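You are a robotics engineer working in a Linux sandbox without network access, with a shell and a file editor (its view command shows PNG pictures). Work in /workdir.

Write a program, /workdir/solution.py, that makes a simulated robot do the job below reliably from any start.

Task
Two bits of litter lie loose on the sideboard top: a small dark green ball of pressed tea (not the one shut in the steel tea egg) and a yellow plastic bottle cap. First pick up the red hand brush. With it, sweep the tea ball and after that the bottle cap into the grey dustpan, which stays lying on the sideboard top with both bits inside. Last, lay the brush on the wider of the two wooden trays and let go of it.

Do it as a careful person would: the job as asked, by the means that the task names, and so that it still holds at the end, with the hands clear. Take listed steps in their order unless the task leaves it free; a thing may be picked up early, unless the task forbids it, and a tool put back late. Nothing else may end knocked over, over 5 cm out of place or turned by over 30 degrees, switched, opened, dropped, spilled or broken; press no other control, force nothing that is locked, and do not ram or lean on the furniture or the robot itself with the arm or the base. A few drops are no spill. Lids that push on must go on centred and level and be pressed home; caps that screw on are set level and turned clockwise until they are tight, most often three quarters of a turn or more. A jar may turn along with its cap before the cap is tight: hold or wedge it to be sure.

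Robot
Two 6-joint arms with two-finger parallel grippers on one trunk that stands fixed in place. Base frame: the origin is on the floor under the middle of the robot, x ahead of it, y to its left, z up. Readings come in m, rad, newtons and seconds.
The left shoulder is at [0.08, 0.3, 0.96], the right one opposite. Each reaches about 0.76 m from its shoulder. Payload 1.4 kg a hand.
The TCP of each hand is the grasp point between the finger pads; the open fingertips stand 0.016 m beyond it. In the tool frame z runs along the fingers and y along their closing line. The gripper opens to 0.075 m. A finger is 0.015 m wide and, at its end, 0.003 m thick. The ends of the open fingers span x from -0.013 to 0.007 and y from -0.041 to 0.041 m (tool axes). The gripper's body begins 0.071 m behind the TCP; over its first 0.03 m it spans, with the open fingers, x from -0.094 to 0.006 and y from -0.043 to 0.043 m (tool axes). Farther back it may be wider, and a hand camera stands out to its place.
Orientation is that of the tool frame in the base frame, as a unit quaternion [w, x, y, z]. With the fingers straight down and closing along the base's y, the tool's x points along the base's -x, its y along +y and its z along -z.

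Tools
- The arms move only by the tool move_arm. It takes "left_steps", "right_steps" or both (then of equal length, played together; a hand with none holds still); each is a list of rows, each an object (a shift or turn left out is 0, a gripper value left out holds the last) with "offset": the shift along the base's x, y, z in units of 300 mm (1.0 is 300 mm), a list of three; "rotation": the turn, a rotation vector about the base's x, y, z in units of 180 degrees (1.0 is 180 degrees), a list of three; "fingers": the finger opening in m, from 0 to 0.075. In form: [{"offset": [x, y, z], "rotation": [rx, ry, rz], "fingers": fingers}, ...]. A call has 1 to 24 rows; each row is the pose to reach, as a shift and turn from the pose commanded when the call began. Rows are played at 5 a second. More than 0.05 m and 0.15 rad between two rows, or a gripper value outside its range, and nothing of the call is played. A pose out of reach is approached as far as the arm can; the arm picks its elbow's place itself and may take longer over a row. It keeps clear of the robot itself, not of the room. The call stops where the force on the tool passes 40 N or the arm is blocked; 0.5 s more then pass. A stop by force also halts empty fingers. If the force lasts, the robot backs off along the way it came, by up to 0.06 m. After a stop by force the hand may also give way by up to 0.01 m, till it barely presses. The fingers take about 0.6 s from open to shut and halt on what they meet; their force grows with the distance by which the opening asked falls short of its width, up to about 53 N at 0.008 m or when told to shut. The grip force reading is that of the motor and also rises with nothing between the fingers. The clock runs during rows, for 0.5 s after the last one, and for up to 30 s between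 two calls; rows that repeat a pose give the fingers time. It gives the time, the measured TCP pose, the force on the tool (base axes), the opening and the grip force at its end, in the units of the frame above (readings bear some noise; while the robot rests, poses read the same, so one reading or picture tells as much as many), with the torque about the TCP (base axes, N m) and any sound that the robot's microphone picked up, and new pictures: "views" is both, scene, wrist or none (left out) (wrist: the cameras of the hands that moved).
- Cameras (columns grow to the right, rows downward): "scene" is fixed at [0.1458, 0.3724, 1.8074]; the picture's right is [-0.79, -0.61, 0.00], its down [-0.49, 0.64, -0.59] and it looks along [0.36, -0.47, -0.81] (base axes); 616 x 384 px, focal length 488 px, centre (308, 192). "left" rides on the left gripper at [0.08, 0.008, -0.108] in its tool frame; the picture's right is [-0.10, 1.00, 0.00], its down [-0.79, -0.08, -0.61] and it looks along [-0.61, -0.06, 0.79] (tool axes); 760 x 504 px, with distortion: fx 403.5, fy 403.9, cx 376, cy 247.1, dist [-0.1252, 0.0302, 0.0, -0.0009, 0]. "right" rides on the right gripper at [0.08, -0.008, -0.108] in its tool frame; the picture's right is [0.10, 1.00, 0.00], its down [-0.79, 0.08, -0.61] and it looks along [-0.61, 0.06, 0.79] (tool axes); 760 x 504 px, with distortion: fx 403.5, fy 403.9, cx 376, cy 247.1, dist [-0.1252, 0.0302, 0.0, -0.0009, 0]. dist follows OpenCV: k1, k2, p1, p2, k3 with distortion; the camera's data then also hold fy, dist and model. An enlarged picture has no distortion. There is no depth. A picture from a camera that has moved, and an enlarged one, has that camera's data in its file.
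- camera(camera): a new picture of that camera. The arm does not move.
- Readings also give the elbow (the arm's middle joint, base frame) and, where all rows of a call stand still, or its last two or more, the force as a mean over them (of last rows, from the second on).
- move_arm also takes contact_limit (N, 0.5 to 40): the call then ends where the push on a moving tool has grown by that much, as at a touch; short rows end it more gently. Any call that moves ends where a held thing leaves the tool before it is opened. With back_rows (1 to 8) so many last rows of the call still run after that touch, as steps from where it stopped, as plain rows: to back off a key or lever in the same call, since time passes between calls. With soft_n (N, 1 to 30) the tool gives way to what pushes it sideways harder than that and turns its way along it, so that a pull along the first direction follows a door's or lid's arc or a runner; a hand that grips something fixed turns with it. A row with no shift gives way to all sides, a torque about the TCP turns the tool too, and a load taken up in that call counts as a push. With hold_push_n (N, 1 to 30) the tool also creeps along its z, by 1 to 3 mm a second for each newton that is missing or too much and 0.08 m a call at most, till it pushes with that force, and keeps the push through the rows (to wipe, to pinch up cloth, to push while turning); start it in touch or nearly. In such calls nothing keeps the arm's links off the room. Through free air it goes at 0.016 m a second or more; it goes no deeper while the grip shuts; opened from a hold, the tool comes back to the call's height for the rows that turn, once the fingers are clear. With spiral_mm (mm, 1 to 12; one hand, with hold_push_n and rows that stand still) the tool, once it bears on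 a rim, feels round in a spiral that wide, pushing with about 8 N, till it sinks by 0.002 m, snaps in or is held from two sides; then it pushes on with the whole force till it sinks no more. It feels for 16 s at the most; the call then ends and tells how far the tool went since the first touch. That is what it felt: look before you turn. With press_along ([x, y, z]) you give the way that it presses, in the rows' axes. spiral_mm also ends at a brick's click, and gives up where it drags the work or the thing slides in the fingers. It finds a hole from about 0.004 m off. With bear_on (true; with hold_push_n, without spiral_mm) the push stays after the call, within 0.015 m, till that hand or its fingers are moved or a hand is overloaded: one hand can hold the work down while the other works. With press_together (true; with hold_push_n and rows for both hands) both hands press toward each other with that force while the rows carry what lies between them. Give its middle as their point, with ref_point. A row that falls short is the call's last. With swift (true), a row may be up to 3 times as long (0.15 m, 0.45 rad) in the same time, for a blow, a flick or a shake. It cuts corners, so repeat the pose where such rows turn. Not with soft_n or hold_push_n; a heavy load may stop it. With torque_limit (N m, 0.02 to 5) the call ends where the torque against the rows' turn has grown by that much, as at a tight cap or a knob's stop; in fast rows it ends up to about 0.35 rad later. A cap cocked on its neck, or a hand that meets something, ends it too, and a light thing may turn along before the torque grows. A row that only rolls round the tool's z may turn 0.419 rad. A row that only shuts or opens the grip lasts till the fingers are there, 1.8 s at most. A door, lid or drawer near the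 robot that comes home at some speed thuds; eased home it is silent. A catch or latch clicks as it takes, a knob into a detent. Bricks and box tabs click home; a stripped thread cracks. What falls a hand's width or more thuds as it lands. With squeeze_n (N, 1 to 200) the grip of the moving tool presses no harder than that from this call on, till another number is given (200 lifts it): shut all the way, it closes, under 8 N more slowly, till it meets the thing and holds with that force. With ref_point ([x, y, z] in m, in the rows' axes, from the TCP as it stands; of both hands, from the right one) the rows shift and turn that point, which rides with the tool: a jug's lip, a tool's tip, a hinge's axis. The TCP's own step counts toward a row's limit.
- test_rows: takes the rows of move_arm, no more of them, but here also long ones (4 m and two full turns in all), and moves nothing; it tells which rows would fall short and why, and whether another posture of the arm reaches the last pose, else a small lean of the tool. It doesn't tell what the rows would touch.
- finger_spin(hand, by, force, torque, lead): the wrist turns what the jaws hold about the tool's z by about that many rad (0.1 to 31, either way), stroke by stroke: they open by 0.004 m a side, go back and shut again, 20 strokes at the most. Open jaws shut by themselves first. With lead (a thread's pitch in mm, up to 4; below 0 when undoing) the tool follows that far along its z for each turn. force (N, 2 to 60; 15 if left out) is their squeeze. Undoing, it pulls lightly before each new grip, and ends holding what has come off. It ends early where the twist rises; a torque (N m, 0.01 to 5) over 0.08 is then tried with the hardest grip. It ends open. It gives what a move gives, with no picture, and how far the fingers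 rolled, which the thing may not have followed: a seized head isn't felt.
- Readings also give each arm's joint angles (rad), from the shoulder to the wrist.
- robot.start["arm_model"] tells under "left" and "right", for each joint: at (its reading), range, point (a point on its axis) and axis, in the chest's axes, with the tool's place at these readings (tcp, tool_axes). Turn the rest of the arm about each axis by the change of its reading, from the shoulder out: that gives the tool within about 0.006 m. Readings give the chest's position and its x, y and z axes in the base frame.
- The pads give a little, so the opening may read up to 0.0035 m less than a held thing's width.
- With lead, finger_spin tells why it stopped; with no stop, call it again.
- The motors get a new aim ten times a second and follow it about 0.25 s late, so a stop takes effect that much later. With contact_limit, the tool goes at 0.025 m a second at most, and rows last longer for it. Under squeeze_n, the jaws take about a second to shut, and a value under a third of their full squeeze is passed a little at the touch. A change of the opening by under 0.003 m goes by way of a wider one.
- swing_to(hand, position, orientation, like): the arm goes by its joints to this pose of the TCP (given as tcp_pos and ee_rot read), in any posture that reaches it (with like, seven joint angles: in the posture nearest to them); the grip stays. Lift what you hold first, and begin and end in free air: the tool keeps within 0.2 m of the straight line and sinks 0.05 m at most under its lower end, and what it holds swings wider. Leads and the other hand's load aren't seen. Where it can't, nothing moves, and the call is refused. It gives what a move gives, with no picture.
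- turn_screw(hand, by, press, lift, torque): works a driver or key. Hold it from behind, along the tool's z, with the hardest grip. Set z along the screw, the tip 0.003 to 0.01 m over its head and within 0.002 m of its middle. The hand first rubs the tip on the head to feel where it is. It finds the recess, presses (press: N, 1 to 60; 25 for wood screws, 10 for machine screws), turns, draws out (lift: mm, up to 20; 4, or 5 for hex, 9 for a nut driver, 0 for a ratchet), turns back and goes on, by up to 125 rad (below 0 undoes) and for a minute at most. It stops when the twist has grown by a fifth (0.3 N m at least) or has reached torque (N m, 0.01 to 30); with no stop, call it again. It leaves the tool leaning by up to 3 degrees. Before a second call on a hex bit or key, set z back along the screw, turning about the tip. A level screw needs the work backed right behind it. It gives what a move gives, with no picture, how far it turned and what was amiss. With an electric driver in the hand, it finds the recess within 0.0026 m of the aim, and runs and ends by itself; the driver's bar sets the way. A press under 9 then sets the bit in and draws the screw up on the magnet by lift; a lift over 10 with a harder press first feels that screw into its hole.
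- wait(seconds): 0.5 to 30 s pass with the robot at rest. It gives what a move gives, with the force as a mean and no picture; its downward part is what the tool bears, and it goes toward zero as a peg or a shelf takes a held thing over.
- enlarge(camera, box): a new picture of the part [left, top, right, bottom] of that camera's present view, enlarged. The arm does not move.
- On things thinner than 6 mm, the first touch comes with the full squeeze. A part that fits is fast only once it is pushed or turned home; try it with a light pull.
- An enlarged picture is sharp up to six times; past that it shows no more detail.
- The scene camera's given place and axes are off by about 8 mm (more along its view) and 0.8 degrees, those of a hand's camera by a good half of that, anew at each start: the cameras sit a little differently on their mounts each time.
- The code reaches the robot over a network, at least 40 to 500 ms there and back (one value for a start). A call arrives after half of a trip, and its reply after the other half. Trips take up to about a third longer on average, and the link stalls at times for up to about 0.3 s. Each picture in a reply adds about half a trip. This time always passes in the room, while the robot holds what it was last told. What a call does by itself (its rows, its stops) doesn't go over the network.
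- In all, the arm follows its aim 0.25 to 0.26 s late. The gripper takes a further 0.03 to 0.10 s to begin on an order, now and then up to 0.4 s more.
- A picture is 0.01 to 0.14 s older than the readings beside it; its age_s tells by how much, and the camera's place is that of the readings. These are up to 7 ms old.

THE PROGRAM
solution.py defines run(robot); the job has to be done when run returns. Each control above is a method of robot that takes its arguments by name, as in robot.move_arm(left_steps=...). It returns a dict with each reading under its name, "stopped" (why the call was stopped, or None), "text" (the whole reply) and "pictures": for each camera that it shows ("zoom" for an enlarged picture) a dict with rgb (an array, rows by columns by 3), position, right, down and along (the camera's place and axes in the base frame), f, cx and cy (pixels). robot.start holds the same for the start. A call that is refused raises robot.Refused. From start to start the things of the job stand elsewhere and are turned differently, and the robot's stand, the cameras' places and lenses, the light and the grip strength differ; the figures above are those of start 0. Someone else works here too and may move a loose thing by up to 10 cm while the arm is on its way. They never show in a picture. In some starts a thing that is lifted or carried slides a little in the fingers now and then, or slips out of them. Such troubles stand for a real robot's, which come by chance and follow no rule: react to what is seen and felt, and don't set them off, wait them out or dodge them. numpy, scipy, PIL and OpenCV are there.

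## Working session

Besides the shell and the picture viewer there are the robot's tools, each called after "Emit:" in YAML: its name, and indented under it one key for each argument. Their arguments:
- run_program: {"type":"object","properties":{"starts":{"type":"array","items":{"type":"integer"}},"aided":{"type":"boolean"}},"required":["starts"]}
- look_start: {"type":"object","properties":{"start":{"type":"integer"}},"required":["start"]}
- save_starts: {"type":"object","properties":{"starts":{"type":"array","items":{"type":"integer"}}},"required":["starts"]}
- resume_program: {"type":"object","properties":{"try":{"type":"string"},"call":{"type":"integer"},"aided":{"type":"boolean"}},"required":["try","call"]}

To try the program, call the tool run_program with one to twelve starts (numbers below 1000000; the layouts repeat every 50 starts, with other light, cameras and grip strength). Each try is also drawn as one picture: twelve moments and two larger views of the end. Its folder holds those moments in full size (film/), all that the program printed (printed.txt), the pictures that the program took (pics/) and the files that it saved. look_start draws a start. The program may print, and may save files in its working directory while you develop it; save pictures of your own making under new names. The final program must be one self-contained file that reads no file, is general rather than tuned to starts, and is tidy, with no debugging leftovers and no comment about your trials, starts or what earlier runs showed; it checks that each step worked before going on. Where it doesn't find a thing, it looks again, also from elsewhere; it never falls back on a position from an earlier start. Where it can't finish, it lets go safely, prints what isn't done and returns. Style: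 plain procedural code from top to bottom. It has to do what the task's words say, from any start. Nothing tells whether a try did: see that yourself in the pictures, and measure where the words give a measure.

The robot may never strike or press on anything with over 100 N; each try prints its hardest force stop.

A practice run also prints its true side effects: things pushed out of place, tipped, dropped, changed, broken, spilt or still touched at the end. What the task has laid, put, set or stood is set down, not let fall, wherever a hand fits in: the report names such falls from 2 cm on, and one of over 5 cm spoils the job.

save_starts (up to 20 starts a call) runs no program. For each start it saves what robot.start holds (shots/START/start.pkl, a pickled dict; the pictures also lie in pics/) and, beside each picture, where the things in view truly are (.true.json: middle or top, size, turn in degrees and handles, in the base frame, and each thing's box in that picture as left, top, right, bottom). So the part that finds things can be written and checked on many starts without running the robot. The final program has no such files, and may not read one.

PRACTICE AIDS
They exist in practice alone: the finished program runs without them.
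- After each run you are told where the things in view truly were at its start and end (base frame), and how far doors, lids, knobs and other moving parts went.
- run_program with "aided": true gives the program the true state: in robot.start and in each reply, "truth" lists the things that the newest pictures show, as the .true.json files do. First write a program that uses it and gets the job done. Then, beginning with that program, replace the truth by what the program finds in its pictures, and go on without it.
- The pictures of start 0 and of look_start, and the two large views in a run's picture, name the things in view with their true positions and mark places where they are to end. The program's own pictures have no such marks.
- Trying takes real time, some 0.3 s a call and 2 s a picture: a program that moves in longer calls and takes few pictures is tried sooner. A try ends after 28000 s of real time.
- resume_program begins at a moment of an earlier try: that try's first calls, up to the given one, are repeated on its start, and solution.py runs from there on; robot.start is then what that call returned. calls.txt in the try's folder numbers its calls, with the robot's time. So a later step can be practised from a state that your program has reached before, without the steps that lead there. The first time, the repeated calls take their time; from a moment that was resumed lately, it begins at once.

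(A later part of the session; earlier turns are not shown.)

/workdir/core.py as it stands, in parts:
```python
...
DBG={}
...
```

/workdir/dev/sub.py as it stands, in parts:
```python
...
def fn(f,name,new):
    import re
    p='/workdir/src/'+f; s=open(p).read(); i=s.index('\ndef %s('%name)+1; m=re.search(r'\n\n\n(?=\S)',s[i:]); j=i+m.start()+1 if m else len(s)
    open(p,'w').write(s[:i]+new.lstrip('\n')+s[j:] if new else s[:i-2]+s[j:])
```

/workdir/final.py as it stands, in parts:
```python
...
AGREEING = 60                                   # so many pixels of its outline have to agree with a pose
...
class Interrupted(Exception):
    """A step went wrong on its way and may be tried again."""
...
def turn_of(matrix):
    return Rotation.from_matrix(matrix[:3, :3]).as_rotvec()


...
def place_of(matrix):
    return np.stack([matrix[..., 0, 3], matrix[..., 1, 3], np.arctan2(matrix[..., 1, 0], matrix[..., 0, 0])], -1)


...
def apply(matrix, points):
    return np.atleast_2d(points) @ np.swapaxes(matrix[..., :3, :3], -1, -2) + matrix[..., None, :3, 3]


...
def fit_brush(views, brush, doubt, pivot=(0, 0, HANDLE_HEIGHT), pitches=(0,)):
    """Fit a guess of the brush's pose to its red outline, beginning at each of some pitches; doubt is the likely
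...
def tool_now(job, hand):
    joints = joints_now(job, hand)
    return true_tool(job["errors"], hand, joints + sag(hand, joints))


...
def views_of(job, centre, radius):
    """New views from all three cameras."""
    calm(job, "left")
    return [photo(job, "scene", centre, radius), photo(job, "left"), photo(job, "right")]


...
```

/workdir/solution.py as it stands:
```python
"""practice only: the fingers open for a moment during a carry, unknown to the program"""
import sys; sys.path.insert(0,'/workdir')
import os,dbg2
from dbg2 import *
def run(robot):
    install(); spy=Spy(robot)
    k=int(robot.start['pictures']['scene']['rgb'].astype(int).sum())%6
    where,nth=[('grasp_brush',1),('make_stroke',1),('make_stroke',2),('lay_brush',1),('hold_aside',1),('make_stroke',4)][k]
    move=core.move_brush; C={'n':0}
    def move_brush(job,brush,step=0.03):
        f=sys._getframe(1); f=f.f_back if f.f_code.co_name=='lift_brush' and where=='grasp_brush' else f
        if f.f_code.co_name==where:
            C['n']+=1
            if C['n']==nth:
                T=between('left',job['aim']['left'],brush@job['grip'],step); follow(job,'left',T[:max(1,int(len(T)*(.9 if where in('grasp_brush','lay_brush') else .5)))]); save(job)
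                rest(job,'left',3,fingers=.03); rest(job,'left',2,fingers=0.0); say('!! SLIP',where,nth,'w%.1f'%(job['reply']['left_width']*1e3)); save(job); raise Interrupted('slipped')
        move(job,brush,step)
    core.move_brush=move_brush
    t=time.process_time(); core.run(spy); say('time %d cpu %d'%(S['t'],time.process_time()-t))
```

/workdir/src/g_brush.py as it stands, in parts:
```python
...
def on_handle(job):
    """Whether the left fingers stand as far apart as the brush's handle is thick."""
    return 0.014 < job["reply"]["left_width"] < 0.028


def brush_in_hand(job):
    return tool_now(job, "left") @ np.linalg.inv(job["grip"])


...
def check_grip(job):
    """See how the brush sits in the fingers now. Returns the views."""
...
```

Emit:
run_program:
  starts: [4033,4136,4122,4019]
  aided: true

```text
start 4033: the program ran to its end; ended at 373 s after 240 calls; force stops 0; side effects: none; picture: runs/056_start4033/film.png
truly, at the start (base frame, m): hand brush middle [0.492, 0.211, 0.889], turned -83.0 degrees; pressed tea nugget middle [0.674, 0.005, 0.859], turned 12.0 degrees; dustpan middle [0.64, -0.258, 0.882], turned 90.0 degrees; lid middle [0.57, -0.02, 0.856], turned -90.0 degrees; wide wooden tray middle [0.716, 0.183, 0.859], turned -172.0 degrees; middle left sideboard drawer middle [0.587, -0.289, 0.715], slid to 0.0 (shut 0.0, open 0.32); far left sideboard drawer middle [0.587, 0.194, 0.715], slid to 0.0 (shut 0.0, open 0.32)
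truly, at the end (base frame, m): hand brush middle [0.663, -0.038, 0.87], turned 4.0 degrees; pressed tea nugget middle [0.744, -0.191, 0.866], turned 5.0 degrees; dustpan middle [0.639, -0.259, 0.882], turned 90.0 degrees; lid middle [0.57, -0.028, 0.856], turned -90.0 degrees; wide wooden tray middle [0.716, 0.183, 0.859], turned -172.0 degrees
truly, parts that move: middle left sideboard drawer slides from 0 (shut) to 320 (open) mm: 0 at the start, 0 to 0 on the way, 0 at the end; far left sideboard drawer slides from 0 (shut) to 320 (open) mm: 0 at the start, 0 to 0 on the way, 0 at the end
Stopped: slipped
Stopped: the left hand cannot reach that far
Stopped: the left hand cannot reach that far
Stopped: the left hand cannot reach that far
Stopped: the left hand cannot reach that far
Giving up: stopped too often
Stopped: the left hand cannot reach that far
Stopped: the left hand cannot reach that far
Stopped: the left hand cannot reach that far
Stopped: the left hand cannot reach that far
Stopped: the left hand cannot reach that far
Giving up: stopped too often
Not done: sweep in the tea ball; sweep in the bottle cap; leave the dustpan where it lay, with both bits inside; lay the brush on the wide tray.

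start 4136: the program ran to its end; ended at 891 s after 564 calls; force stops 0; side effects: tray wide was pushed out of place; picture: runs/056_start4136/film.png
truly, at the start (base frame, m): hand brush middle [0.431, 0.155, 0.889], turned -56.0 degrees; pressed tea nugget middle [0.452, -0.064, 0.859], turned -92.0 degrees; dustpan middle [0.541, -0.333, 0.882], turned -93.0 degrees; lid middle [0.52, -0.12, 0.856], turned -90.0 degrees; wide wooden tray middle [0.689, 0.225, 0.859], turned -92.0 degrees; middle left sideboard drawer middle [0.537, -0.389, 0.715], slid to 0.0 (shut 0.0, open 0.32); far left sideboard drawer middle [0.537, 0.094, 0.715], slid to 0.0 (shut 0.0, open 0.32)
truly, at the end (base frame, m): hand brush middle [0.744, 0.313, 0.897], turned -4.0 degrees; pressed tea nugget middle [0.456, -0.067, 0.859], turned -89.0 degrees; dustpan middle [0.526, -0.33, 0.882], turned -91.0 degrees; lid middle [0.52, -0.12, 0.856], turned -90.0 degrees; wide wooden tray middle [0.827, 0.307, 0.859], turned -40.0 degrees
truly, parts that move: middle left sideboard drawer slides from 0 (shut) to 320 (open) mm: 0 at the start, 0 to 0 on the way, 0 at the end; far left sideboard drawer slides from 0 (shut) to 320 (open) mm: 0 at the start, 0 to 0 on the way, 0 at the end
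Stopped: slipped
Stopped: the brush is not in the hand as it was
Stopped: the brush is not in the hand as it was
Stopped: the brush is not in the hand as it was
Stopped: the brush is not in the hand as it was
Giving up: stopped too often
Stopped: the brush is not in the hand as it was
Stopped: the brush is not in the hand as it was
Stopped: stopped in row 14 (left hand): the held thing left the tool; the commanded pose is now the measured one
Stopped: the fingers missed the handle
Not done: sweep in the tea ball; sweep in the bottle cap; leave the dustpan where it lay, with both bits inside.

start 4122: the program ran to its end; ended at 870 s after 476 calls; force stops 0; side effects: none; picture: runs/056_start4122/film.png
truly, at the start (base frame, m): hand brush middle [0.41, 0.255, 0.889], turned -92.0 degrees; pressed tea nugget middle [0.408, -0.054, 0.859], turned -24.0 degrees; dustpan middle [0.435, -0.272, 0.882], turned 0.0 degrees; lid middle [0.47, -0.07, 0.856], turned -90.0 degrees; wide wooden tray middle [0.625, 0.283, 0.859], turned 88.0 degrees; narrow wooden tray middle [0.752, -0.157, 0.859], turned -105.0 degrees; torn wrapper scrap middle [0.759, -0.095, 0.86], its own corners [[0.762, -0.107, 0.858], [0.743, -0.099, 0.858], [0.755, -0.092, 0.861], [0.772, -0.082, 0.858]], 100% lying open; empty tea wrapper middle [0.779, -0.131, 0.862], its own corners [[0.749, -0.119, 0.858], [0.756, -0.17, 0.862], [0.825, -0.152, 0.87], [0.809, -0.088, 0.861]], 100% lying open; glass middle [0.848, -0.374, 0.893], turned -90.0 degrees
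truly, at the end (base frame, m): hand brush middle [0.603, 0.264, 0.897], turned 59.0 degrees; pressed tea nugget middle [0.501, -0.213, 0.866], turned -81.0 degrees; dustpan middle [0.425, -0.276, 0.882], turned 0.0 degrees; lid middle [0.474, -0.214, 0.86], turned -81.0 degrees; wide wooden tray middle [0.625, 0.283, 0.859], turned 88.0 degrees; milk jug middle [0.375, -0.875, 0.9], turned 0.0 degrees; middle left sideboard drawer middle [0.487, -0.339, 0.715], slid to 0.0 (shut 0.0, open 0.32)
truly, parts that move: far left sideboard drawer slides from 0 (shut) to 320 (open) mm: 0 at the start, 0 to 0 on the way, 0 at the end; middle left sideboard drawer slides from 0 (shut) to 320 (open) mm: 0 at the start, 0 to 0 on the way, 0 at the end
Stopped: slipped
Stopped: stopped in row 23 (left hand): the held thing left the tool; the commanded pose is now the measured one
Done.

start 4019: the program ran to its end; ended at 600 s after 464 calls; force stops 0; side effects: none; picture: runs/056_start4019/film.png
truly, at the start (base frame, m): hand brush middle [0.488, 0.299, 0.889], turned -82.0 degrees; pressed tea nugget middle [0.703, -0.003, 0.859], turned -53.0 degrees; dustpan middle [0.64, -0.308, 0.882], turned 90.0 degrees; lid middle [0.57, -0.07, 0.856], turned -90.0 degrees; wide wooden tray middle [0.739, 0.283, 0.859], turned -91.0 degrees; middle left sideboard drawer middle [0.587, -0.339, 0.715], slid to 0.0 (shut 0.0, open 0.32)
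truly, at the end (base frame, m): hand brush middle [0.69, 0.288, 0.897], turned -38.0 degrees; pressed tea nugget middle [0.632, -0.263, 0.863], turned -25.0 degrees; dustpan middle [0.641, -0.311, 0.882], turned 92.0 degrees; lid middle [0.605, -0.254, 0.86], turned -29.0 degrees; wide wooden tray middle [0.739, 0.283, 0.859], turned -91.0 degrees
truly, parts that move: middle left sideboard drawer slides from 0 (shut) to 320 (open) mm: 0 at the start, 0 to 0 on the way, 0 at the end; far left sideboard drawer slides from 0 (shut) to 320 (open) mm: 0 at the start, 0 to 0 on the way, 0 at the end
Stopped: slipped
Done.
```

```bash
cd /workdir; t(){ sed -E 's/ s\[[^]]*\]//' runs/$1/trace.txt | cut -c1-150; }; for s in 4136 4122; do echo == $s; t 056_start$s | grep -A200 -m1 'SLIP' | grep -E "!!|brush|grasp|grip|stand" | head -24; done; t 056_start4033 | grep -A4 SLIP;  t 056_start4019 | grep -A4 SLIP
```

```text
== 4136
102   !! SLIP hold_aside 1 w0.0
113  brush NOT SEEN fits[22. 19. 34. 37. 29. 16.] true (572 114 -8) tilt90 f18
119  brush (570 75 -8) fits[27. 69. 64. 79. 56. 47.] err (-2 -39 0) tilt90 f18
119  grasp [-55.  -3.  62.] y0 t17 l84 lean 0.0
125   brush (592 125 -14) fits[27. 77. 65. 69. 50. 42.] err (20 11 -6) tilt90 f18
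129  brush (603 189 -16) fits[24. 73. 83. 72. 48. 41.] err (31 75 -8) tilt90 f18
129  grasp [-55.   3.  62.] y0 t32 l-84 lean 0.0
135   brush (590 125 -14) fits[38. 99. 68. 87. 45. 26.] err (18 11 -6) tilt90 f18
139  brush (590 125 -14) fits[31. 93. 70. 84. 47. 32.] err (18 11 -6) tilt90 f18
139  grasp [-75.   0.  61.] y0 t37 l0 lean 0.0
145   brush (603 123 -14) fits[39. 73. 72. 63. 43. 43.] err (31 9 -6) tilt90 f18
431  !! move_arm stopped in row 14 (left hand): the held thing left the tool; the commanded pose is now the measured one None []
442  brush (564 267 -28) fits[29. 28. 47. 36. 54. 60.] err (-24 -31 1) tilt90 f0
442  grasp [-55.  -3.  62.] y0 t17 l84 lean 0.0
448   brush (567 265 -28) fits[ 23.  53.  45.  45.  66. 103.] err (-21 -33 1) tilt90 f0
465  brush NOT SEEN fits[32. 22. 40. 46. 28. 23.] true (592 301 -25) tilt90 f0
471  brush (574 264 -25) fits[ 42.  46.  64. 104.  59.  52.] err (-18 -37 0) tilt90 f0
471  grasp [-55.  -3.  62.] y0 t17 l84 lean 0.0
477   brush (573 269 -24) fits[ 16.  61.  55.  43.  69. 104.] err (-19 -32 1) tilt90 f0
490   grip [-55.  -2.  60.] y-27 t-10 l84 w21.8 agree 99/72 h56 true f18 t96 err [-4.  2. -0.]
499  grip [-55.  -2.  60.] y-23 t-6 l84 w21.8 agree 99/72 h50 true f33 t10 err [-7. -2. -2.]
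499  stand (572 261 -20)
509  brush (577 253 -20) fits[190.  37.  28.  31.  32.  52.] err (-3 -2 1) tilt0 f0
509  grasp [-75.   0.  61.] y0 t37 l0 lean 0.0
== 4122
138  !! SLIP make_stroke 1 w0.0
150  brush (420 -115 -1) fits[35. 52. 39. 34. 50. 98.] err (-7 -56 2) tilt177 f-17
150  grasp [-55.  -3.  62.] y0 t0 l84 lean 0.0
157   brush (418 -120 0) fits[27. 37. 64. 48. 51. 84.] err (-9 -61 3) tilt177 f-17
169   grip [-57.  -3.  63.] y-39 t-38 l83 w21.7 agree 88/104 h54 true f12 t179 err [ -4. -20.   3.]
174  !! move_arm stopped in row 23 (left hand): the held thing left the tool; the commanded pose is now the measured one None []
187  brush (478 -23 -24) fits[35. 43. 47. 27. 19. 94.] err (-31 -52 3) tilt177 f-17
187  grasp [-55.  -3.  62.] y0 t17 l84 lean 0.0
193   brush (475 -28 -24) fits[34. 93. 35. 42. 86. 99.] err (-34 -57 3) tilt177 f-17
205   grip [-55.  -2.  62.] y-33 t-15 l83 w21.7 agree 130/103 h54 true f19 t174 err [-14. -22. -13.]
214  grip [-56.  -2.  62.] y-16 t1 l84 w21.7 agree 103/103 h49 true f83 t95 err [  3.   5. -23.]
214  stand (490 -9 -50)
224  brush NOT SEEN fits[37. 21. 38. 36. 21. 15.] true (453 -34 -32) tilt90 f0
231  brush (455 11 -56) fits[ 43.  24. 123. 149.  47.  54.] err (-58 -37 4) tilt177 f-17
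231  grasp [-55.  -3.  62.] y0 t32 l84 lean 0.0
237   brush (455 14 -56) fits[ 60.  36.  88. 122.  52.  62.] err (-58 -34 4) tilt177 f-17
249   grip [-55.  -2.  62.] y-26 t6 l84 w21.1 agree 102/111 h55 true f10 t179 err [-23. -14.   7.]
258  grip [-56.  -2.  63.] y-9 t23 l84 w21.1 agree 69/111 h45 true f78 t92 err [ -9. -10. -23.]
258  stand (459 14 -40)
269  brush (442 1 -41) fits[ 61.  14.  80.  18. 101. 163.] err (-33 -34 -1) tilt90 f0
269  grasp [-55.  -3.  62.] y0 t32 l84 lean 0.0
276   brush (444 2 -40) fits[ 44.  38.  72. 125.  45.  29.] err (-31 -33 0) tilt90 f0
288   grip [-54.  -1.  62.] y-27 t5 l84 w21.7 agree 157/79 h54 true f13 t95 err [-7. -3.  1.]
297  grip [-55.  -1.  61.] y-28 t3 l84 w21.7 agree 80/79 h51 true f32 t10 err [-8. -4. -1.]
123  !! SLIP make_stroke 2 w0.0
131 SWEEP_IN tea ball
135  brush (664 5 7) fits[ 54.  46. 108.  76.  34.  54.] err (1 43 3) tilt75 f-21
135  grasp [-55.   3.  62.] y180 t-17 l84 lean 0.0
142 SWEEP_IN tea ball
148  !! SLIP make_stroke 2 w0.0
155 SWEEP_IN tea ball
159  brush (587 30 -26) fits[ 42.  70.  38.  65. 105.  73.] err (22 32 0) tilt90 f0
159  grasp [-55.   3.  62.] y0 t32 l-84 lean 0.0
165   brush (587 31 -26) fits[ 40.  53. 166.  90.  65.  90.] err (22 33 0) tilt90 f0
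```

```bash
cd /workdir; cat > /tmp/e.py <<'EOF'
import sys; sys.path.insert(0,'/workdir/dev')
from sub import *
fn('g_brush.py','check_grip','''def check_grip(job):
    """See how the brush sits in the fingers now; if it has slid far or that stays unclear, the grip is
    no longer fit for sweeping. Returns the views."""
    views = views_of(job, apply(brush_in_hand(job), [0.03, 0, 0])[0], 0.2)
    if not on_handle(job):
        raise Interrupted("the brush has slipped out")
    tool, doubt = tool_now(job, "left"), np.array([0.0015, 0.0005, 0.0005, 0.003, 0.12, 0.003])
    brush, agreeing = fit_brush(views, tool @ np.linalg.inv(job["seat"]), doubt, job["seat"][:3, 3], (0, 0.1, 0.2, 0.3))
    DBG['agree']=agreeing
    if agreeing >= AGREEING:
        job["grip"] = np.linalg.inv(brush) @ tool
    if agreeing < AGREEING or np.linalg.norm(turn_of(np.linalg.inv(job["seat"]) @ job["grip"])) > 0.16:
        job["sweeping"] = False
    job["brush"], job["places"]["brush"] = brush_in_hand(job), place_of(brush_in_hand(job))
    return views
''')
EOF
python /tmp/e.py; sh dev/build.sh; python dev/lint.py; cd dev; python mock.py L 22 41; cd ..; cp final.py solution.py; cp final.py dev/final_057.py; sed -n '545,700p' solution.py
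```

```text
undefined take_stock refusal
undefined see_through why
{'pan holds': 3, 'robot': 6, 'laid': 3, 'teal': 3, 'command': 7, 'aim': 20, 'scene': 6, 'lag': 2, 'efforts': 5, 'places': 48, 'grip': 20, 'sweeping': 5, 'front edge': 7, 'errors': 12, 'pinch': 9, 'brush': 8, 'reply': 6, 'seat': 4}
['pose', 'turn_of', 'place_of', 'roll_of', 'apply', 'wrap', 'combinations', 'sag', 'read_pose', 'true_tool', 'true_camera', 'top_grid', 'ramp', 'tray_outline', 'edges_of', 'joints_now', 'tool_now', 'joints_wanted', 'raised', 'in_pan', 'needs_flick', 'brush_in_hand', 'move_brush', 'lift_brush', 'press_pan', 'slide_pan', 'run']
[] False
22 br 410 255 -92 | G0 P0 P71 b12 t3 b1 P71 |  
41 br 551 103 -177 | G3G0 P90 t5 t2 b4 b2 |  
    return true_tool(job["errors"], hand, joints + sag(hand, joints))


def joints_wanted(job, hand, tool):
    joints = joints_for(job["errors"], hand, tool)
    return within_limits(joints - sag(hand, joints))


def take_stock(job):
    """Make both arms' commanded poses known ones, by commanding the poses that they have."""
    for hand in SIDE:
        joints = within_limits(joints_now(job, hand))
        tool = arm_frames(hand, joints)[-1]
        quaternion = np.roll(Rotation.from_matrix(tool[:3, :3]).as_quat(), 1).tolist()
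        try:
            job["reply"] = job["robot"].swing_to(hand=hand, position=tool[:3, 3].tolist(), orientation=quaternion)
        except job["robot"].Refused as refusal:
            print("Going on from the readings:", refusal)
        job["command"][hand], job["aim"][hand] = joints, tool_now(job, hand)


def play(job, hand, commands, fingers=None, **options):
    """Command a series of joint angles."""
    fine = [job["command"][hand]]
    for command in map(within_limits, commands):
        change = np.linalg.inv(arm_frames(hand, fine[-1])[-1]) @ arm_frames(hand, command)[-1]
        size = max(np.linalg.norm(change[:3, 3]) / 0.04, np.linalg.norm(turn_of(change)) / 0.12)
        count = int(size / 3.7 if "swift" in options else max(size, abs(command - fine[-1]).max() / 0.15))
        fine += list(np.linspace(fine[-1], command, count + 2)[1:])
    for first in range(1, len(fine), 24):
        start = arm_frames(hand, job["command"][hand])[-1]
        rows = []
        for command in fine[first:first + 24]:
            tool = arm_frames(hand, command)[-1]
            rows.append({"offset": ((tool[:3, 3] - start[:3, 3]) / 0.3).tolist(),
                         "rotation": (turn_of(tool @ np.linalg.inv(start)) / np.pi).tolist()})
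        if fingers is not None:
            rows[0]["fingers"] = fingers
        reply = job["robot"].move_arm(**{hand + "_steps": rows}, **options)
        job["reply"], job["command"][hand] = reply, command
        if reply["stopped"] or "out of reach" in reply["text"]:
            raise Interrupted(reply["stopped"] or "a pose was out of reach")


def insist_on_reach(job, hand, tool):
    """Refuse a pose that the arm would miss by more than is safe at its height above the top."""
    nearest = true_tool(job["errors"], hand, within_limits(joints_for(job["errors"], hand, tool)))
    miss = np.linalg.inv(tool) @ nearest
    if np.linalg.norm(np.r_[miss[:3, 3], 0.15 * turn_of(miss)]) > max(0.025, tool[2, 3] - TOP - 0.03):
        raise Interrupted(f"the {hand} hand cannot reach that far")


def follow(job, hand, tools, fingers=None, trim=0.0, **options):
    """Take the tool through true poses, leading the soft joints by their friction and their loads."""
    insist_on_reach(job, hand, tools[-1])
    before, lag, commands = joints_wanted(job, hand, job["aim"][hand]), job["lag"][hand], []
    for tool in tools:
        joints = joints_wanted(job, hand, tool)
        lag = np.clip(lag + 4 * (joints - before), -FRICTION_LAG, FRICTION_LAG)
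        load = sum(torques(arm_frames(hand, joints), point, force) for point, force in job["efforts"][hand])
        commands.append(joints + lag + load / STIFFNESS + trim)
        before = joints
    job["aim"][hand], job["lag"][hand] = tools[-1], lag
    play(job, hand, commands, fingers, **options)


def between(hand, start, end, step, rider=None):
    """Poses that ease a tool from start to end, while a level frame that rides with it goes straight and turns
    by roll, pitch and yaw. The yaw goes the way round that the wrist can follow."""
    rider = hand_pose([0, 0, 0]) if rider is None else rider
    first, last = (np.r_[frame[:3, 3], Rotation.from_matrix(frame[:3, :3]).as_euler("xyz")]
                   for frame in (start @ rider, end @ rider))
    paths = []
    for rounds in (-1, 0, 1):
        way = last - first + [0, 0, 0, 0, 0, 2 * np.pi * rounds]
        count = int(max(np.linalg.norm(way[:3]), 0.3 * np.linalg.norm(way[3:])) / step)
        shares = np.cumsum([0, 0.5] + [1] * count + [0.5]) / (count + 1)
        frames = [pose(values[:3], Rotation.from_euler("xyz", values[3:]).as_rotvec())
                  for values in first + np.outer(shares, way)]
        paths.append(frames @ np.linalg.inv(rider))
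    return list(min(paths, key=lambda tools: abs(np.diff(arm_joints(hand, tools), axis=0)).sum())[1:])


def glide(job, hand, tool, step=0.03, fingers=None):
    """Go straight to a pose, by so far a row."""
    follow(job, hand, between(hand, job["aim"][hand], tool, step), fingers)


def hop(job, hand, tool, fingers=None):
    """Go to a pose, first rising to its height."""
    above = raised(job["aim"][hand], max(0, tool[2, 3] - job["aim"][hand][2, 3]))
    follow(job, hand, between(hand, job["aim"][hand], above, 0.02) + between(hand, above, tool, 0.03), fingers)


def rest(job, hand, rows, fingers=None):
    """Hold the pose for some rows, in which the fingers may open or shut."""
    play(job, hand, [job["command"][hand]] * rows, fingers)


def calm(job, hand):
    """Hold still until the soft arm has stopped swaying."""
    for _ in range(4):
        before = tool_now(job, hand)
        rest(job, hand, 1)
        if np.linalg.norm((tool_now(job, hand) - before)[:3, 3]) < 0.002:
            return


def settle(job, hand):
    """Nudge the joints until their readings show the free tool at its aim."""
    wanted = joints_wanted(job, hand, job["aim"][hand])
    for _ in range(3):
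        joints = joints_now(job, hand)
        miss = np.linalg.inv(arm_frames(hand, wanted)[-1]) @ arm_frames(hand, joints)[-1]
        if np.linalg.norm(miss[:3, 3]) < 0.003 and np.linalg.norm(turn_of(miss)) < 0.015:
            return
        play(job, hand, [job["command"][hand] + wanted - joints] * 2)


def raised(tool, height):
    return pose([0, 0, height]) @ tool


def creep(job, hand, tools):
    """Go through poses one by one, making up at each for what the joints missed at the last."""
    trim = np.zeros(6)
    for tool in tools:
        trim = 0.85 * trim + 0.7 * (joints_wanted(job, hand, job["aim"][hand]) - joints_now(job, hand))
        follow(job, hand, [tool], trim=np.clip(trim, -3 / STIFFNESS, 3 / STIFFNESS))


# ---------------------------------------------------------------- looking

def photo(job, name, centre=None, radius=None):
    """A new view; the scene camera's can be enlarged to a circle on the top."""
    if centre is None:
        picture = job["robot"].camera(camera=name)["pictures"][name]
    else:
        angles = np.arange(12) * np.pi / 6
        ring = np.c_[centre[0] + radius * np.cos(angles), centre[1] + radius * np.sin(angles), [TOP, TOP + 0.06] * 6]
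        size = np.array(job["scene"]["rgb"].shape[1::-1])
        pixels = np.clip(project(job["scene"], job["scene"]["camera"], ring), 0, size)
        span = size * max(1 / 6, np.max(np.ptp(pixels, axis=0) / size))
        corner = np.clip((pixels.min(0) + pixels.max(0) - span) / 2, 0, size - span)
        box = np.r_[corner, corner + span].round().astype(int).tolist()
        picture = job["robot"].enlarge(camera=name, box=box)["pictures"]["zoom"]
    view = make_view(job["reply"], name, picture)
    view["camera"] = true_camera(job["errors"], view)
    if "teal" in job:
        add_colours(view, job["teal"][name])
    return view


def park(job, hand):
    """Take a hand aside, clear of the sideboard and out of the scene camera's way."""
    hop(job, hand, hand_pose([0.2, 0.53 * SIDE[hand], TOP + 0.15], 0.95 * SIDE[hand]))
```

Emit:
run_program:
  starts: [46,47,48,49,3036,3044,3041,3029,3007,3013,3018,3023]
  aided: false

```text
start 46: the program ran to its end; ended at 381 s after 288 calls; force stops 0; side effects: none; picture: runs/057_start46/film.png
truly, at the start (base frame, m): hand brush middle [0.412, 0.228, 0.889], turned 89.0 degrees; pressed tea nugget middle [0.494, -0.024, 0.859], turned 143.0 degrees; dustpan middle [0.524, -0.322, 0.882], turned 91.0 degrees; lid middle [0.52, -0.07, 0.856], turned -90.0 degrees; wide wooden tray middle [0.677, 0.208, 0.859], turned -94.0 degrees; middle left sideboard drawer middle [0.537, -0.339, 0.715], slid to 0.0 (shut 0.0, open 0.32); far left sideboard drawer middle [0.537, 0.144, 0.715], slid to 0.0 (shut 0.0, open 0.32)
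truly, at the end (base frame, m): hand brush middle [0.654, 0.224, 0.897], turned -59.0 degrees; pressed tea nugget middle [0.525, -0.304, 0.862], turned -84.0 degrees; dustpan middle [0.524, -0.32, 0.882], turned 92.0 degrees; lid middle [0.507, -0.271, 0.86], turned -69.0 degrees; wide wooden tray middle [0.677, 0.208, 0.859], turned -94.0 degrees; milk jug middle [0.425, -0.875, 0.9], turned 0.0 degrees
truly, parts that move: middle left sideboard drawer slides from 0 (shut) to 320 (open) mm: 0 at the start, 0 to 0 on the way, 0 at the end; far left sideboard drawer slides from 0 (shut) to 320 (open) mm: 0 at the start, 0 to 0 on the way, 0 at the end
Done.

start 47: the program ran to its end; ended at 332 s after 226 calls; force stops 0; side effects: none; picture: runs/057_start47/film.png
truly, at the start (base frame, m): hand brush middle [0.403, 0.148, 0.889], turned -80.0 degrees; pressed tea nugget middle [0.606, -0.063, 0.859], turned -73.0 degrees; dustpan middle [0.492, -0.331, 0.882], turned 103.0 degrees; lid middle [0.52, -0.07, 0.856], turned -90.0 degrees; wide wooden tray middle [0.658, 0.231, 0.859], turned -68.0 degrees; middle left sideboard drawer middle [0.537, -0.339, 0.715], slid to 0.0 (shut 0.0, open 0.32); far left sideboard drawer middle [0.537, 0.144, 0.715], slid to 0.0 (shut 0.0, open 0.32); narrow wooden tray middle [0.802, -0.157, 0.859], turned -105.0 degrees
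truly, at the end (base frame, m): hand brush middle [0.648, 0.244, 0.897], turned -59.0 degrees; pressed tea nugget middle [0.451, -0.314, 0.862], turned -12.0 degrees; dustpan middle [0.492, -0.333, 0.882], turned 102.0 degrees; lid middle [0.445, -0.286, 0.86], turned -95.0 degrees; wide wooden tray middle [0.658, 0.231, 0.859], turned -68.0 degrees; milk jug middle [0.425, -0.875, 0.9], turned 0.0 degrees
truly, parts that move: middle left sideboard drawer slides from 0 (shut) to 320 (open) mm: 0 at the start, 0 to 0 on the way, 0 at the end; far left sideboard drawer slides from 0 (shut) to 320 (open) mm: 0 at the start, 0 to 0 on the way, 0 at the end
Done.

start 48: the program ran to its end; ended at 423 s after 303 calls; force stops 0; side effects: none; picture: runs/057_start48/film.png
truly, at the start (base frame, m): hand brush middle [0.456, 0.231, 0.889], turned -96.0 degrees; pressed tea nugget middle [0.617, -0.046, 0.859], turned -8.0 degrees; dustpan middle [0.59, -0.308, 0.882], turned 90.0 degrees; lid middle [0.52, -0.07, 0.856], turned -90.0 degrees; wide wooden tray middle [0.655, 0.285, 0.859], turned 85.0 degrees; middle left sideboard drawer middle [0.537, -0.339, 0.715], slid to 0.0 (shut 0.0, open 0.32); far left sideboard drawer middle [0.537, 0.144, 0.715], slid to 0.0 (shut 0.0, open 0.32); narrow wooden tray middle [0.802, -0.157, 0.859], turned -105.0 degrees
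truly, at the end (base frame, m): hand brush middle [0.624, 0.267, 0.897], turned 51.0 degrees; pressed tea nugget middle [0.541, -0.251, 0.863], turned -17.0 degrees; dustpan middle [0.589, -0.306, 0.882], turned 91.0 degrees; lid middle [0.57, -0.252, 0.86], turned -73.0 degrees; wide wooden tray middle [0.655, 0.285, 0.859], turned 85.0 degrees
truly, parts that move: middle left sideboard drawer slides from 0 (shut) to 320 (open) mm: 0 at the start, 0 to 0 on the way, 0 at the end; far left sideboard drawer slides from 0 (shut) to 320 (open) mm: 0 at the start, 0 to 0 on the way, 0 at the end
Done.

start 49: the program ran to its end; ended at 368 s after 266 calls; force stops 0; side effects: none; picture: runs/057_start49/film.png
truly, at the start (base frame, m): hand brush middle [0.475, 0.17, 0.889], turned -96.0 degrees; pressed tea nugget middle [0.579, 0.003, 0.859], turned -13.0 degrees; dustpan middle [0.54, -0.308, 0.882], turned 90.0 degrees; lid middle [0.47, -0.07, 0.856], turned -90.0 degrees; wide wooden tray middle [0.677, 0.23, 0.859], turned -114.0 degrees; middle left sideboard drawer middle [0.487, -0.339, 0.715], slid to 0.0 (shut 0.0, open 0.32); far left sideboard drawer middle [0.487, 0.144, 0.715], slid to 0.0 (shut 0.0, open 0.32)
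truly, at the end (base frame, m): hand brush middle [0.647, 0.228, 0.897], turned 38.0 degrees; pressed tea nugget middle [0.49, -0.273, 0.862], turned -44.0 degrees; dustpan middle [0.541, -0.311, 0.882], turned 89.0 degrees; lid middle [0.507, -0.246, 0.86], turned -82.0 degrees; wide wooden tray middle [0.677, 0.23, 0.859], turned -114.0 degrees; milk jug middle [0.375, -0.875, 0.9], turned 0.0 degrees; middle left sideboard drawer middle [0.487, -0.339, 0.715], slid to 0.0 (shut 0.0, open 0.32)
truly, parts that move: middle left sideboard drawer slides from 0 (shut) to 320 (open) mm: 0 at the start, 0 to 0 on the way, 0 at the end; far left sideboard drawer slides from 0 (shut) to 320 (open) mm: 0 at the start, 0 to 0 on the way, 0 at the end
Done.

start 3036: the program ran to its end; ended at 452 s after 325 calls; force stops 0; side effects: none; picture: runs/057_start3036/film.png
truly, at the start (base frame, m): hand brush middle [0.431, 0.155, 0.889], turned -56.0 degrees; pressed tea nugget middle [0.452, -0.064, 0.859], turned -92.0 degrees; dustpan middle [0.541, -0.333, 0.882], turned -93.0 degrees; lid middle [0.52, -0.12, 0.856], turned -90.0 degrees; wide wooden tray middle [0.689, 0.225, 0.859], turned -92.0 degrees; far left sideboard drawer middle [0.537, 0.094, 0.715], slid to 0.0 (shut 0.0, open 0.32); middle left sideboard drawer middle [0.537, -0.389, 0.715], slid to 0.0 (shut 0.0, open 0.32)
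truly, at the end (base frame, m): hand brush middle [0.659, 0.237, 0.897], turned -55.0 degrees; pressed tea nugget middle [0.528, -0.374, 0.862], turned 100.0 degrees; dustpan middle [0.534, -0.333, 0.882], turned -93.0 degrees; lid middle [0.567, -0.368, 0.86], turned 130.0 degrees; wide wooden tray middle [0.689, 0.225, 0.859], turned -92.0 degrees
truly, parts that move: far left sideboard drawer slides from 0 (shut) to 320 (open) mm: 0 at the start, 0 to 0 on the way, 0 at the end; middle left sideboard drawer slides from 0 (shut) to 320 (open) mm: 0 at the start, 0 to 0 on the way, 0 at the end; middle right sideboard drawer slides from 0 (shut) to 320 (open) mm: 0 at the start, 0 to 0 on the way, 0 at the end
Done.

start 3044: the program ran to its end; ended at 542 s after 351 calls; force stops 0; side effects: none; picture: runs/057_start3044/film.png
truly, at the start (base frame, m): hand brush middle [0.445, 0.118, 0.889], turned 83.0 degrees; pressed tea nugget middle [0.595, -0.117, 0.859], turned 20.0 degrees; dustpan middle [0.503, -0.346, 0.882], turned -89.0 degrees; lid middle [0.52, -0.12, 0.856], turned -90.0 degrees; wide wooden tray middle [0.71, 0.228, 0.859], turned -145.0 degrees; middle left sideboard drawer middle [0.537, -0.389, 0.715], slid to 0.0 (shut 0.0, open 0.32); far left sideboard drawer middle [0.537, 0.094, 0.715], slid to 0.0 (shut 0.0, open 0.32); narrow wooden tray middle [0.802, -0.207, 0.859], turned -105.0 degrees; torn wrapper scrap middle [0.809, -0.145, 0.86], its own corners [[0.812, -0.157, 0.858], [0.793, -0.149, 0.858], [0.805, -0.142, 0.861], [0.822, -0.132, 0.858]], 100% lying open
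truly, at the end (base frame, m): hand brush middle [0.696, 0.218, 0.897], turned 29.0 degrees; pressed tea nugget middle [0.566, -0.385, 0.862], turned -122.0 degrees; dustpan middle [0.498, -0.346, 0.882], turned -87.0 degrees; lid middle [0.542, -0.406, 0.86], turned 85.0 degrees; wide wooden tray middle [0.71, 0.228, 0.859], turned -146.0 degrees
truly, parts that move: middle left sideboard drawer slides from 0 (shut) to 320 (open) mm: 0 at the start, 0 to 0 on the way, 0 at the end; far left sideboard drawer slides from 0 (shut) to 320 (open) mm: 0 at the start, 0 to 0 on the way, 0 at the end
Done.

start 3041: the program ran to its end; ended at 388 s after 294 calls; force stops 0; side effects: none; picture: runs/057_start3041/film.png
truly, at the start (base frame, m): hand brush middle [0.551, 0.103, 0.889], turned -177.0 degrees; pressed tea nugget middle [0.572, 0.042, 0.859], turned -117.0 degrees; dustpan middle [0.54, -0.308, 0.882], turned 90.0 degrees; lid middle [0.47, -0.07, 0.856], turned -90.0 degrees; wide wooden tray middle [0.598, 0.318, 0.859], turned 3.0 degrees; far left sideboard drawer middle [0.487, 0.144, 0.715], slid to 0.0 (shut 0.0, open 0.32); middle left sideboard drawer middle [0.487, -0.339, 0.715], slid to 0.0 (shut 0.0, open 0.32)
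truly, at the end (base frame, m): hand brush middle [0.583, 0.316, 0.897], turned 3.0 degrees; pressed tea nugget middle [0.507, -0.28, 0.862], turned -125.0 degrees; dustpan middle [0.541, -0.311, 0.882], turned 90.0 degrees; lid middle [0.506, -0.251, 0.86], turned -96.0 degrees; wide wooden tray middle [0.598, 0.318, 0.859], turned 3.0 degrees; milk jug middle [0.375, -0.875, 0.9], turned 0.0 degrees; middle left sideboard drawer middle [0.487, -0.339, 0.715], slid to 0.0 (shut 0.0, open 0.32)
truly, parts that move: far left sideboard drawer slides from 0 (shut) to 320 (open) mm: 0 at the start, 0 to 0 on the way, 0 at the end; middle left sideboard drawer slides from 0 (shut) to 320 (open) mm: 0 at the start, 0 to 0 on the way, 0 at the end
Done.

start 3029: the program ran to its end; ended at 501 s after 298 calls; force stops 0; side effects: none; picture: runs/057_start3029/film.png
truly, at the start (base frame, m): hand brush middle [0.451, 0.306, 0.889], turned -80.0 degrees; pressed tea nugget middle [0.64, -0.023, 0.859], turned -54.0 degrees; dustpan middle [0.501, -0.254, 0.882], turned 3.0 degrees; lid middle [0.52, -0.02, 0.856], turned -90.0 degrees; wide wooden tray middle [0.7, 0.34, 0.859], turned -138.0 degrees; narrow wooden tray middle [0.802, -0.107, 0.859], turned -105.0 degrees; glass middle [0.898, -0.324, 0.893], turned -90.0 degrees; torn wrapper scrap middle [0.809, -0.045, 0.86], its own corners [[0.812, -0.057, 0.858], [0.793, -0.049, 0.858], [0.805, -0.042, 0.861], [0.822, -0.032, 0.858]], 100% lying open; empty tea wrapper middle [0.829, -0.081, 0.862], its own corners [[0.799, -0.069, 0.858], [0.806, -0.12, 0.862], [0.875, -0.102, 0.87], [0.859, -0.038, 0.861]], 100% lying open
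truly, at the end (base frame, m): hand brush middle [0.691, 0.329, 0.897], turned 38.0 degrees; pressed tea nugget middle [0.539, -0.268, 0.862], turned -118.0 degrees; dustpan middle [0.497, -0.255, 0.882], turned 2.0 degrees; lid middle [0.551, -0.227, 0.86], turned 172.0 degrees; wide wooden tray middle [0.7, 0.34, 0.859], turned -138.0 degrees; milk jug middle [0.425, -0.825, 0.9], turned 0.0 degrees
truly, parts that move: far left sideboard drawer slides from 0 (shut) to 320 (open) mm: 0 at the start, 0 to 0 on the way, 0 at the end; middle left sideboard drawer slides from 0 (shut) to 320 (open) mm: 0 at the start, 0 to 0 on the way, 0 at the end
Done.

start 3007: the program ran to its end; ended at 352 s after 234 calls; force stops 0; side effects: none; picture: runs/057_start3007/film.png
truly, at the start (base frame, m): hand brush middle [0.473, 0.187, 0.889], turned 67.0 degrees; pressed tea nugget middle [0.694, 0.0, 0.859], turned 20.0 degrees; dustpan middle [0.568, -0.294, 0.882], turned 77.0 degrees; lid middle [0.57, -0.02, 0.856], turned -90.0 degrees; wide wooden tray middle [0.746, 0.247, 0.859], turned -170.0 degrees; middle left sideboard drawer middle [0.587, -0.289, 0.715], slid to 0.0 (shut 0.0, open 0.32); far left sideboard drawer middle [0.587, 0.194, 0.715], slid to 0.0 (shut 0.0, open 0.32)
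truly, at the end (base frame, m): hand brush middle [0.731, 0.238, 0.897], turned 9.0 degrees; pressed tea nugget middle [0.57, -0.269, 0.862], turned 75.0 degrees; dustpan middle [0.568, -0.298, 0.882], turned 77.0 degrees; lid middle [0.552, -0.238, 0.86], turned -86.0 degrees; wide wooden tray middle [0.746, 0.247, 0.859], turned -170.0 degrees
truly, parts that move: middle left sideboard drawer slides from 0 (shut) to 320 (open) mm: 0 at the start, 0 to 0 on the way, 0 at the end; far left sideboard drawer slides from 0 (shut) to 320 (open) mm: 0 at the start, 0 to 0 on the way, 0 at the end
Done.

start 3013: the program ran to its end; ended at 444 s after 310 calls; force stops 0; side effects: none; picture: runs/057_start3013/film.png
truly, at the start (base frame, m): hand brush middle [0.462, 0.081, 0.889], turned 89.0 degrees; pressed tea nugget middle [0.582, -0.047, 0.859], turned -45.0 degrees; dustpan middle [0.59, -0.358, 0.882], turned 90.0 degrees; lid middle [0.52, -0.12, 0.856], turned -90.0 degrees; wide wooden tray middle [0.745, 0.18, 0.859], turned 65.0 degrees; middle left sideboard drawer middle [0.537, -0.389, 0.715], slid to 0.0 (shut 0.0, open 0.32); far left sideboard drawer middle [0.537, 0.094, 0.715], slid to 0.0 (shut 0.0, open 0.32); narrow wooden tray middle [0.802, -0.207, 0.859], turned -105.0 degrees; torn wrapper scrap middle [0.809, -0.145, 0.86], its own corners [[0.812, -0.157, 0.858], [0.793, -0.149, 0.858], [0.805, -0.142, 0.861], [0.822, -0.132, 0.858]], 100% lying open
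truly, at the end (base frame, m): hand brush middle [0.712, 0.183, 0.897], turned 24.0 degrees; pressed tea nugget middle [0.556, -0.323, 0.862], turned -76.0 degrees; dustpan middle [0.589, -0.353, 0.882], turned 91.0 degrees; lid middle [0.572, -0.299, 0.86], turned -85.0 degrees; wide wooden tray middle [0.745, 0.18, 0.859], turned 64.0 degrees
truly, parts that move: middle left sideboard drawer slides from 0 (shut) to 320 (open) mm: 0 at the start, 0 to 0 on the way, 0 at the end; far left sideboard drawer slides from 0 (shut) to 320 (open) mm: 0 at the start, 0 to 0 on the way, 0 at the end
Done.

start 3018: the program ran to its end; ended at 433 s after 321 calls; force stops 0; side effects: none; picture: runs/057_start3018/film.png
truly, at the start (base frame, m): hand brush middle [0.407, 0.219, 0.889], turned -77.0 degrees; pressed tea nugget middle [0.461, 0.012, 0.859], turned 123.0 degrees; dustpan middle [0.59, -0.258, 0.882], turned 90.0 degrees; lid middle [0.52, -0.02, 0.856], turned -90.0 degrees; wide wooden tray middle [0.705, 0.277, 0.859], turned 23.0 degrees; far left sideboard drawer middle [0.537, 0.194, 0.715], slid to 0.0 (shut 0.0, open 0.32); middle left sideboard drawer middle [0.537, -0.289, 0.715], slid to 0.0 (shut 0.0, open 0.32)
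truly, at the end (base frame, m): hand brush middle [0.696, 0.272, 0.897], turned 23.0 degrees; pressed tea nugget middle [0.538, -0.199, 0.863], turned 124.0 degrees; dustpan middle [0.589, -0.255, 0.882], turned 91.0 degrees; lid middle [0.574, -0.208, 0.86], turned -83.0 degrees; wide wooden tray middle [0.705, 0.277, 0.859], turned 23.0 degrees; milk jug middle [0.425, -0.825, 0.9], turned 0.0 degrees
truly, parts that move: far left sideboard drawer slides from 0 (shut) to 320 (open) mm: 0 at the start, 0 to 0 on the way, 0 at the end; middle left sideboard drawer slides from 0 (shut) to 320 (open) mm: 0 at the start, 0 to 0 on the way, 0 at the end
Done.

start 3023: the program ran to its end; ended at 506 s after 300 calls; force stops 0; side effects: none; picture: runs/057_start3023/film.png
truly, at the start (base frame, m): hand brush middle [0.49, 0.287, 0.889], turned -93.0 degrees; pressed tea nugget middle [0.558, 0.029, 0.859], turned 147.0 degrees; dustpan middle [0.59, -0.308, 0.882], turned 90.0 degrees; lid middle [0.52, -0.07, 0.856], turned -90.0 degrees; wide wooden tray middle [0.672, 0.252, 0.859], turned 106.0 degrees; middle left sideboard drawer middle [0.537, -0.339, 0.715], slid to 0.0 (shut 0.0, open 0.32); narrow wooden tray middle [0.802, -0.157, 0.859], turned -105.0 degrees
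truly, at the end (base frame, m): hand brush middle [0.651, 0.264, 0.897], turned -52.0 degrees; pressed tea nugget middle [0.57, -0.282, 0.862], turned 74.0 degrees; dustpan middle [0.59, -0.309, 0.882], turned 90.0 degrees; lid middle [0.603, -0.278, 0.86], turned -129.0 degrees; wide wooden tray middle [0.672, 0.252, 0.859], turned 106.0 degrees; milk jug middle [0.425, -0.875, 0.9], turned 0.0 degrees
truly, parts that move: middle left sideboard drawer slides from 0 (shut) to 320 (open) mm: 0 at the start, 0 to 0 on the way, 0 at the end; far left sideboard drawer slides from 0 (shut) to 320 (open) mm: 0 at the start, 0 to 0 on the way, 0 at the end
Done.
```

```bash
cd /workdir; cmp solution.py dev/final_057.py && echo same; wc -l solution.py; grep -nE "open\(|imwrite|pickle|np\.(save|load)|truth|DBG|sleep" solution.py; ls -d runs/057*; ls runs/057_start46* runs/057_start46*/film; cat dev/mont.py
```

```text
same
1396 solution.py
runs/057_start3007
runs/057_start3013
runs/057_start3018
runs/057_start3023
runs/057_start3029
runs/057_start3036
runs/057_start3041
runs/057_start3044
runs/057_start46
runs/057_start47
runs/057_start48
runs/057_start49
runs/057_start46:
calls.txt
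film
film.png
pics
printed.txt
solution.py

runs/057_start46/film:
00_0s.png
01_18s.png
02_35s.png
03_61s.png
04_80s.png
05_127s.png
06_152s.png
07_182s.png
08_218s.png
09_277s.png
10_326s.png
11_381s.png
import sys,cv2,numpy as np
out,cols,w=sys.argv[1],int(sys.argv[2]),int(sys.argv[3])
ims=[]
for f in sys.argv[4:]:
    im=cv2.imread(f); im=cv2.resize(im,(w,int(w*0.64)),interpolation=cv2.INTER_AREA if im.shape[1]>w else cv2.INTER_CUBIC); cv2.putText(im,f.split('/')[-1][:-4],(3,16),0,0.55,(0,255,255),1); ims.append(im)
while len(ims)%cols: ims.append(ims[0]*0)
cv2.imwrite(out,np.vstack([np.hstack(ims[i:i+cols]) for i in range(0,len(ims),cols)]),[1,92])
```

View /workdir/runs/057_start46/film.png

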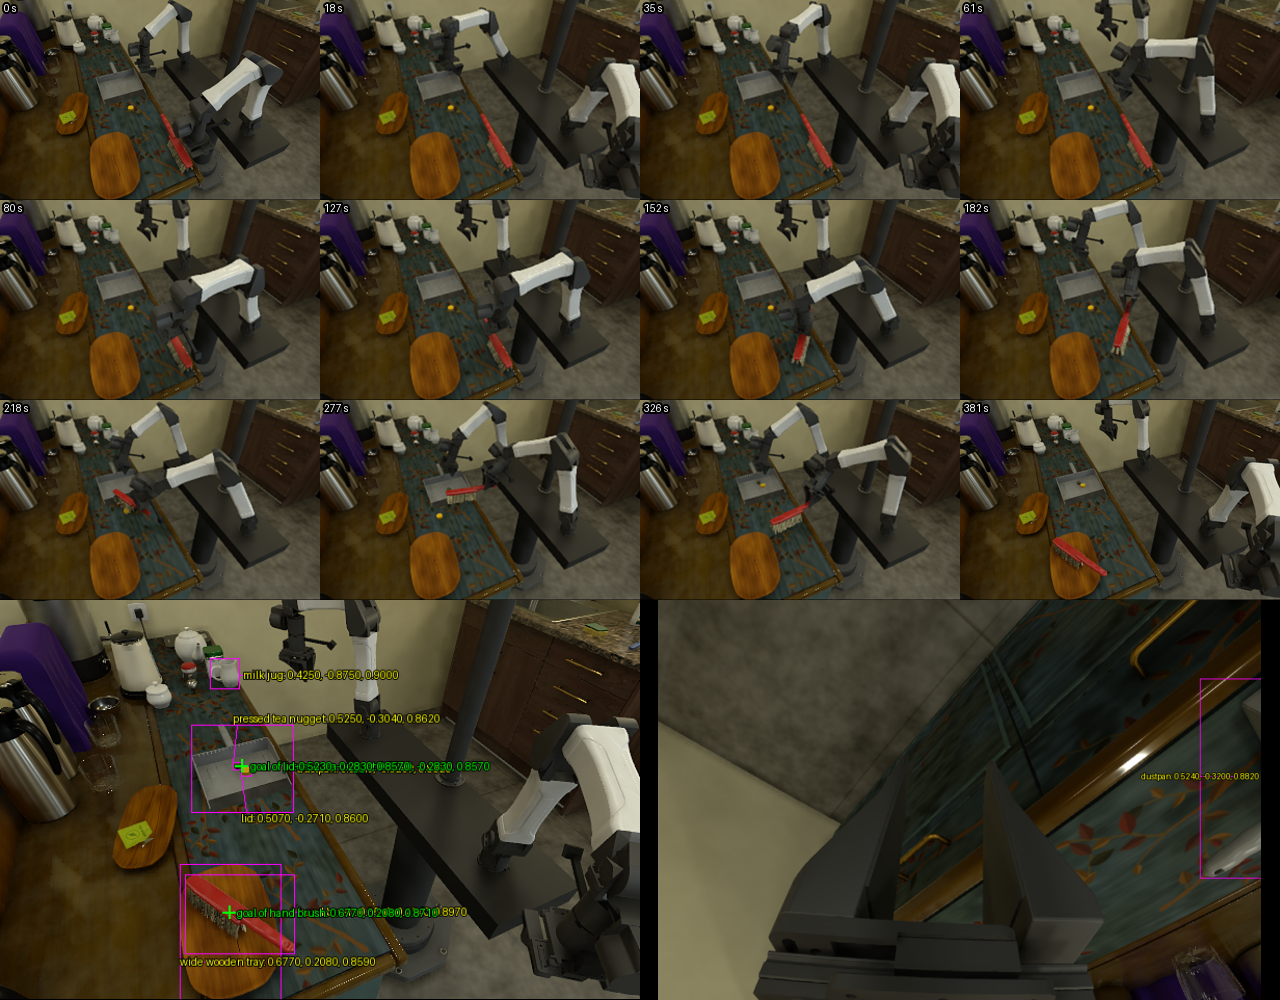

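```bash
cd /workdir; for d in runs/057*; do echo "$d: $(cmp $d/solution.py solution.py && echo same) | $(cat $d/printed.txt | tr '\n' ' ')"; done; python3 -c "
import cv2;print(cv2.imread('runs/057_start46/film.png').shape)"
```

```text
runs/057_start3007: same | Done. 
runs/057_start3013: same | Done. 
runs/057_start3018: same | Done. 
runs/057_start3023: same | Done. 
runs/057_start3029: same | Done. 
runs/057_start3036: same | Done. 
runs/057_start3041: same | Done. 
runs/057_start3044: same | Done. 
runs/057_start46: same | Done. 
runs/057_start47: same | Done. 
runs/057_start48: same | Done. 
runs/057_start49: same | Done. 
(1000, 1280, 3)
```

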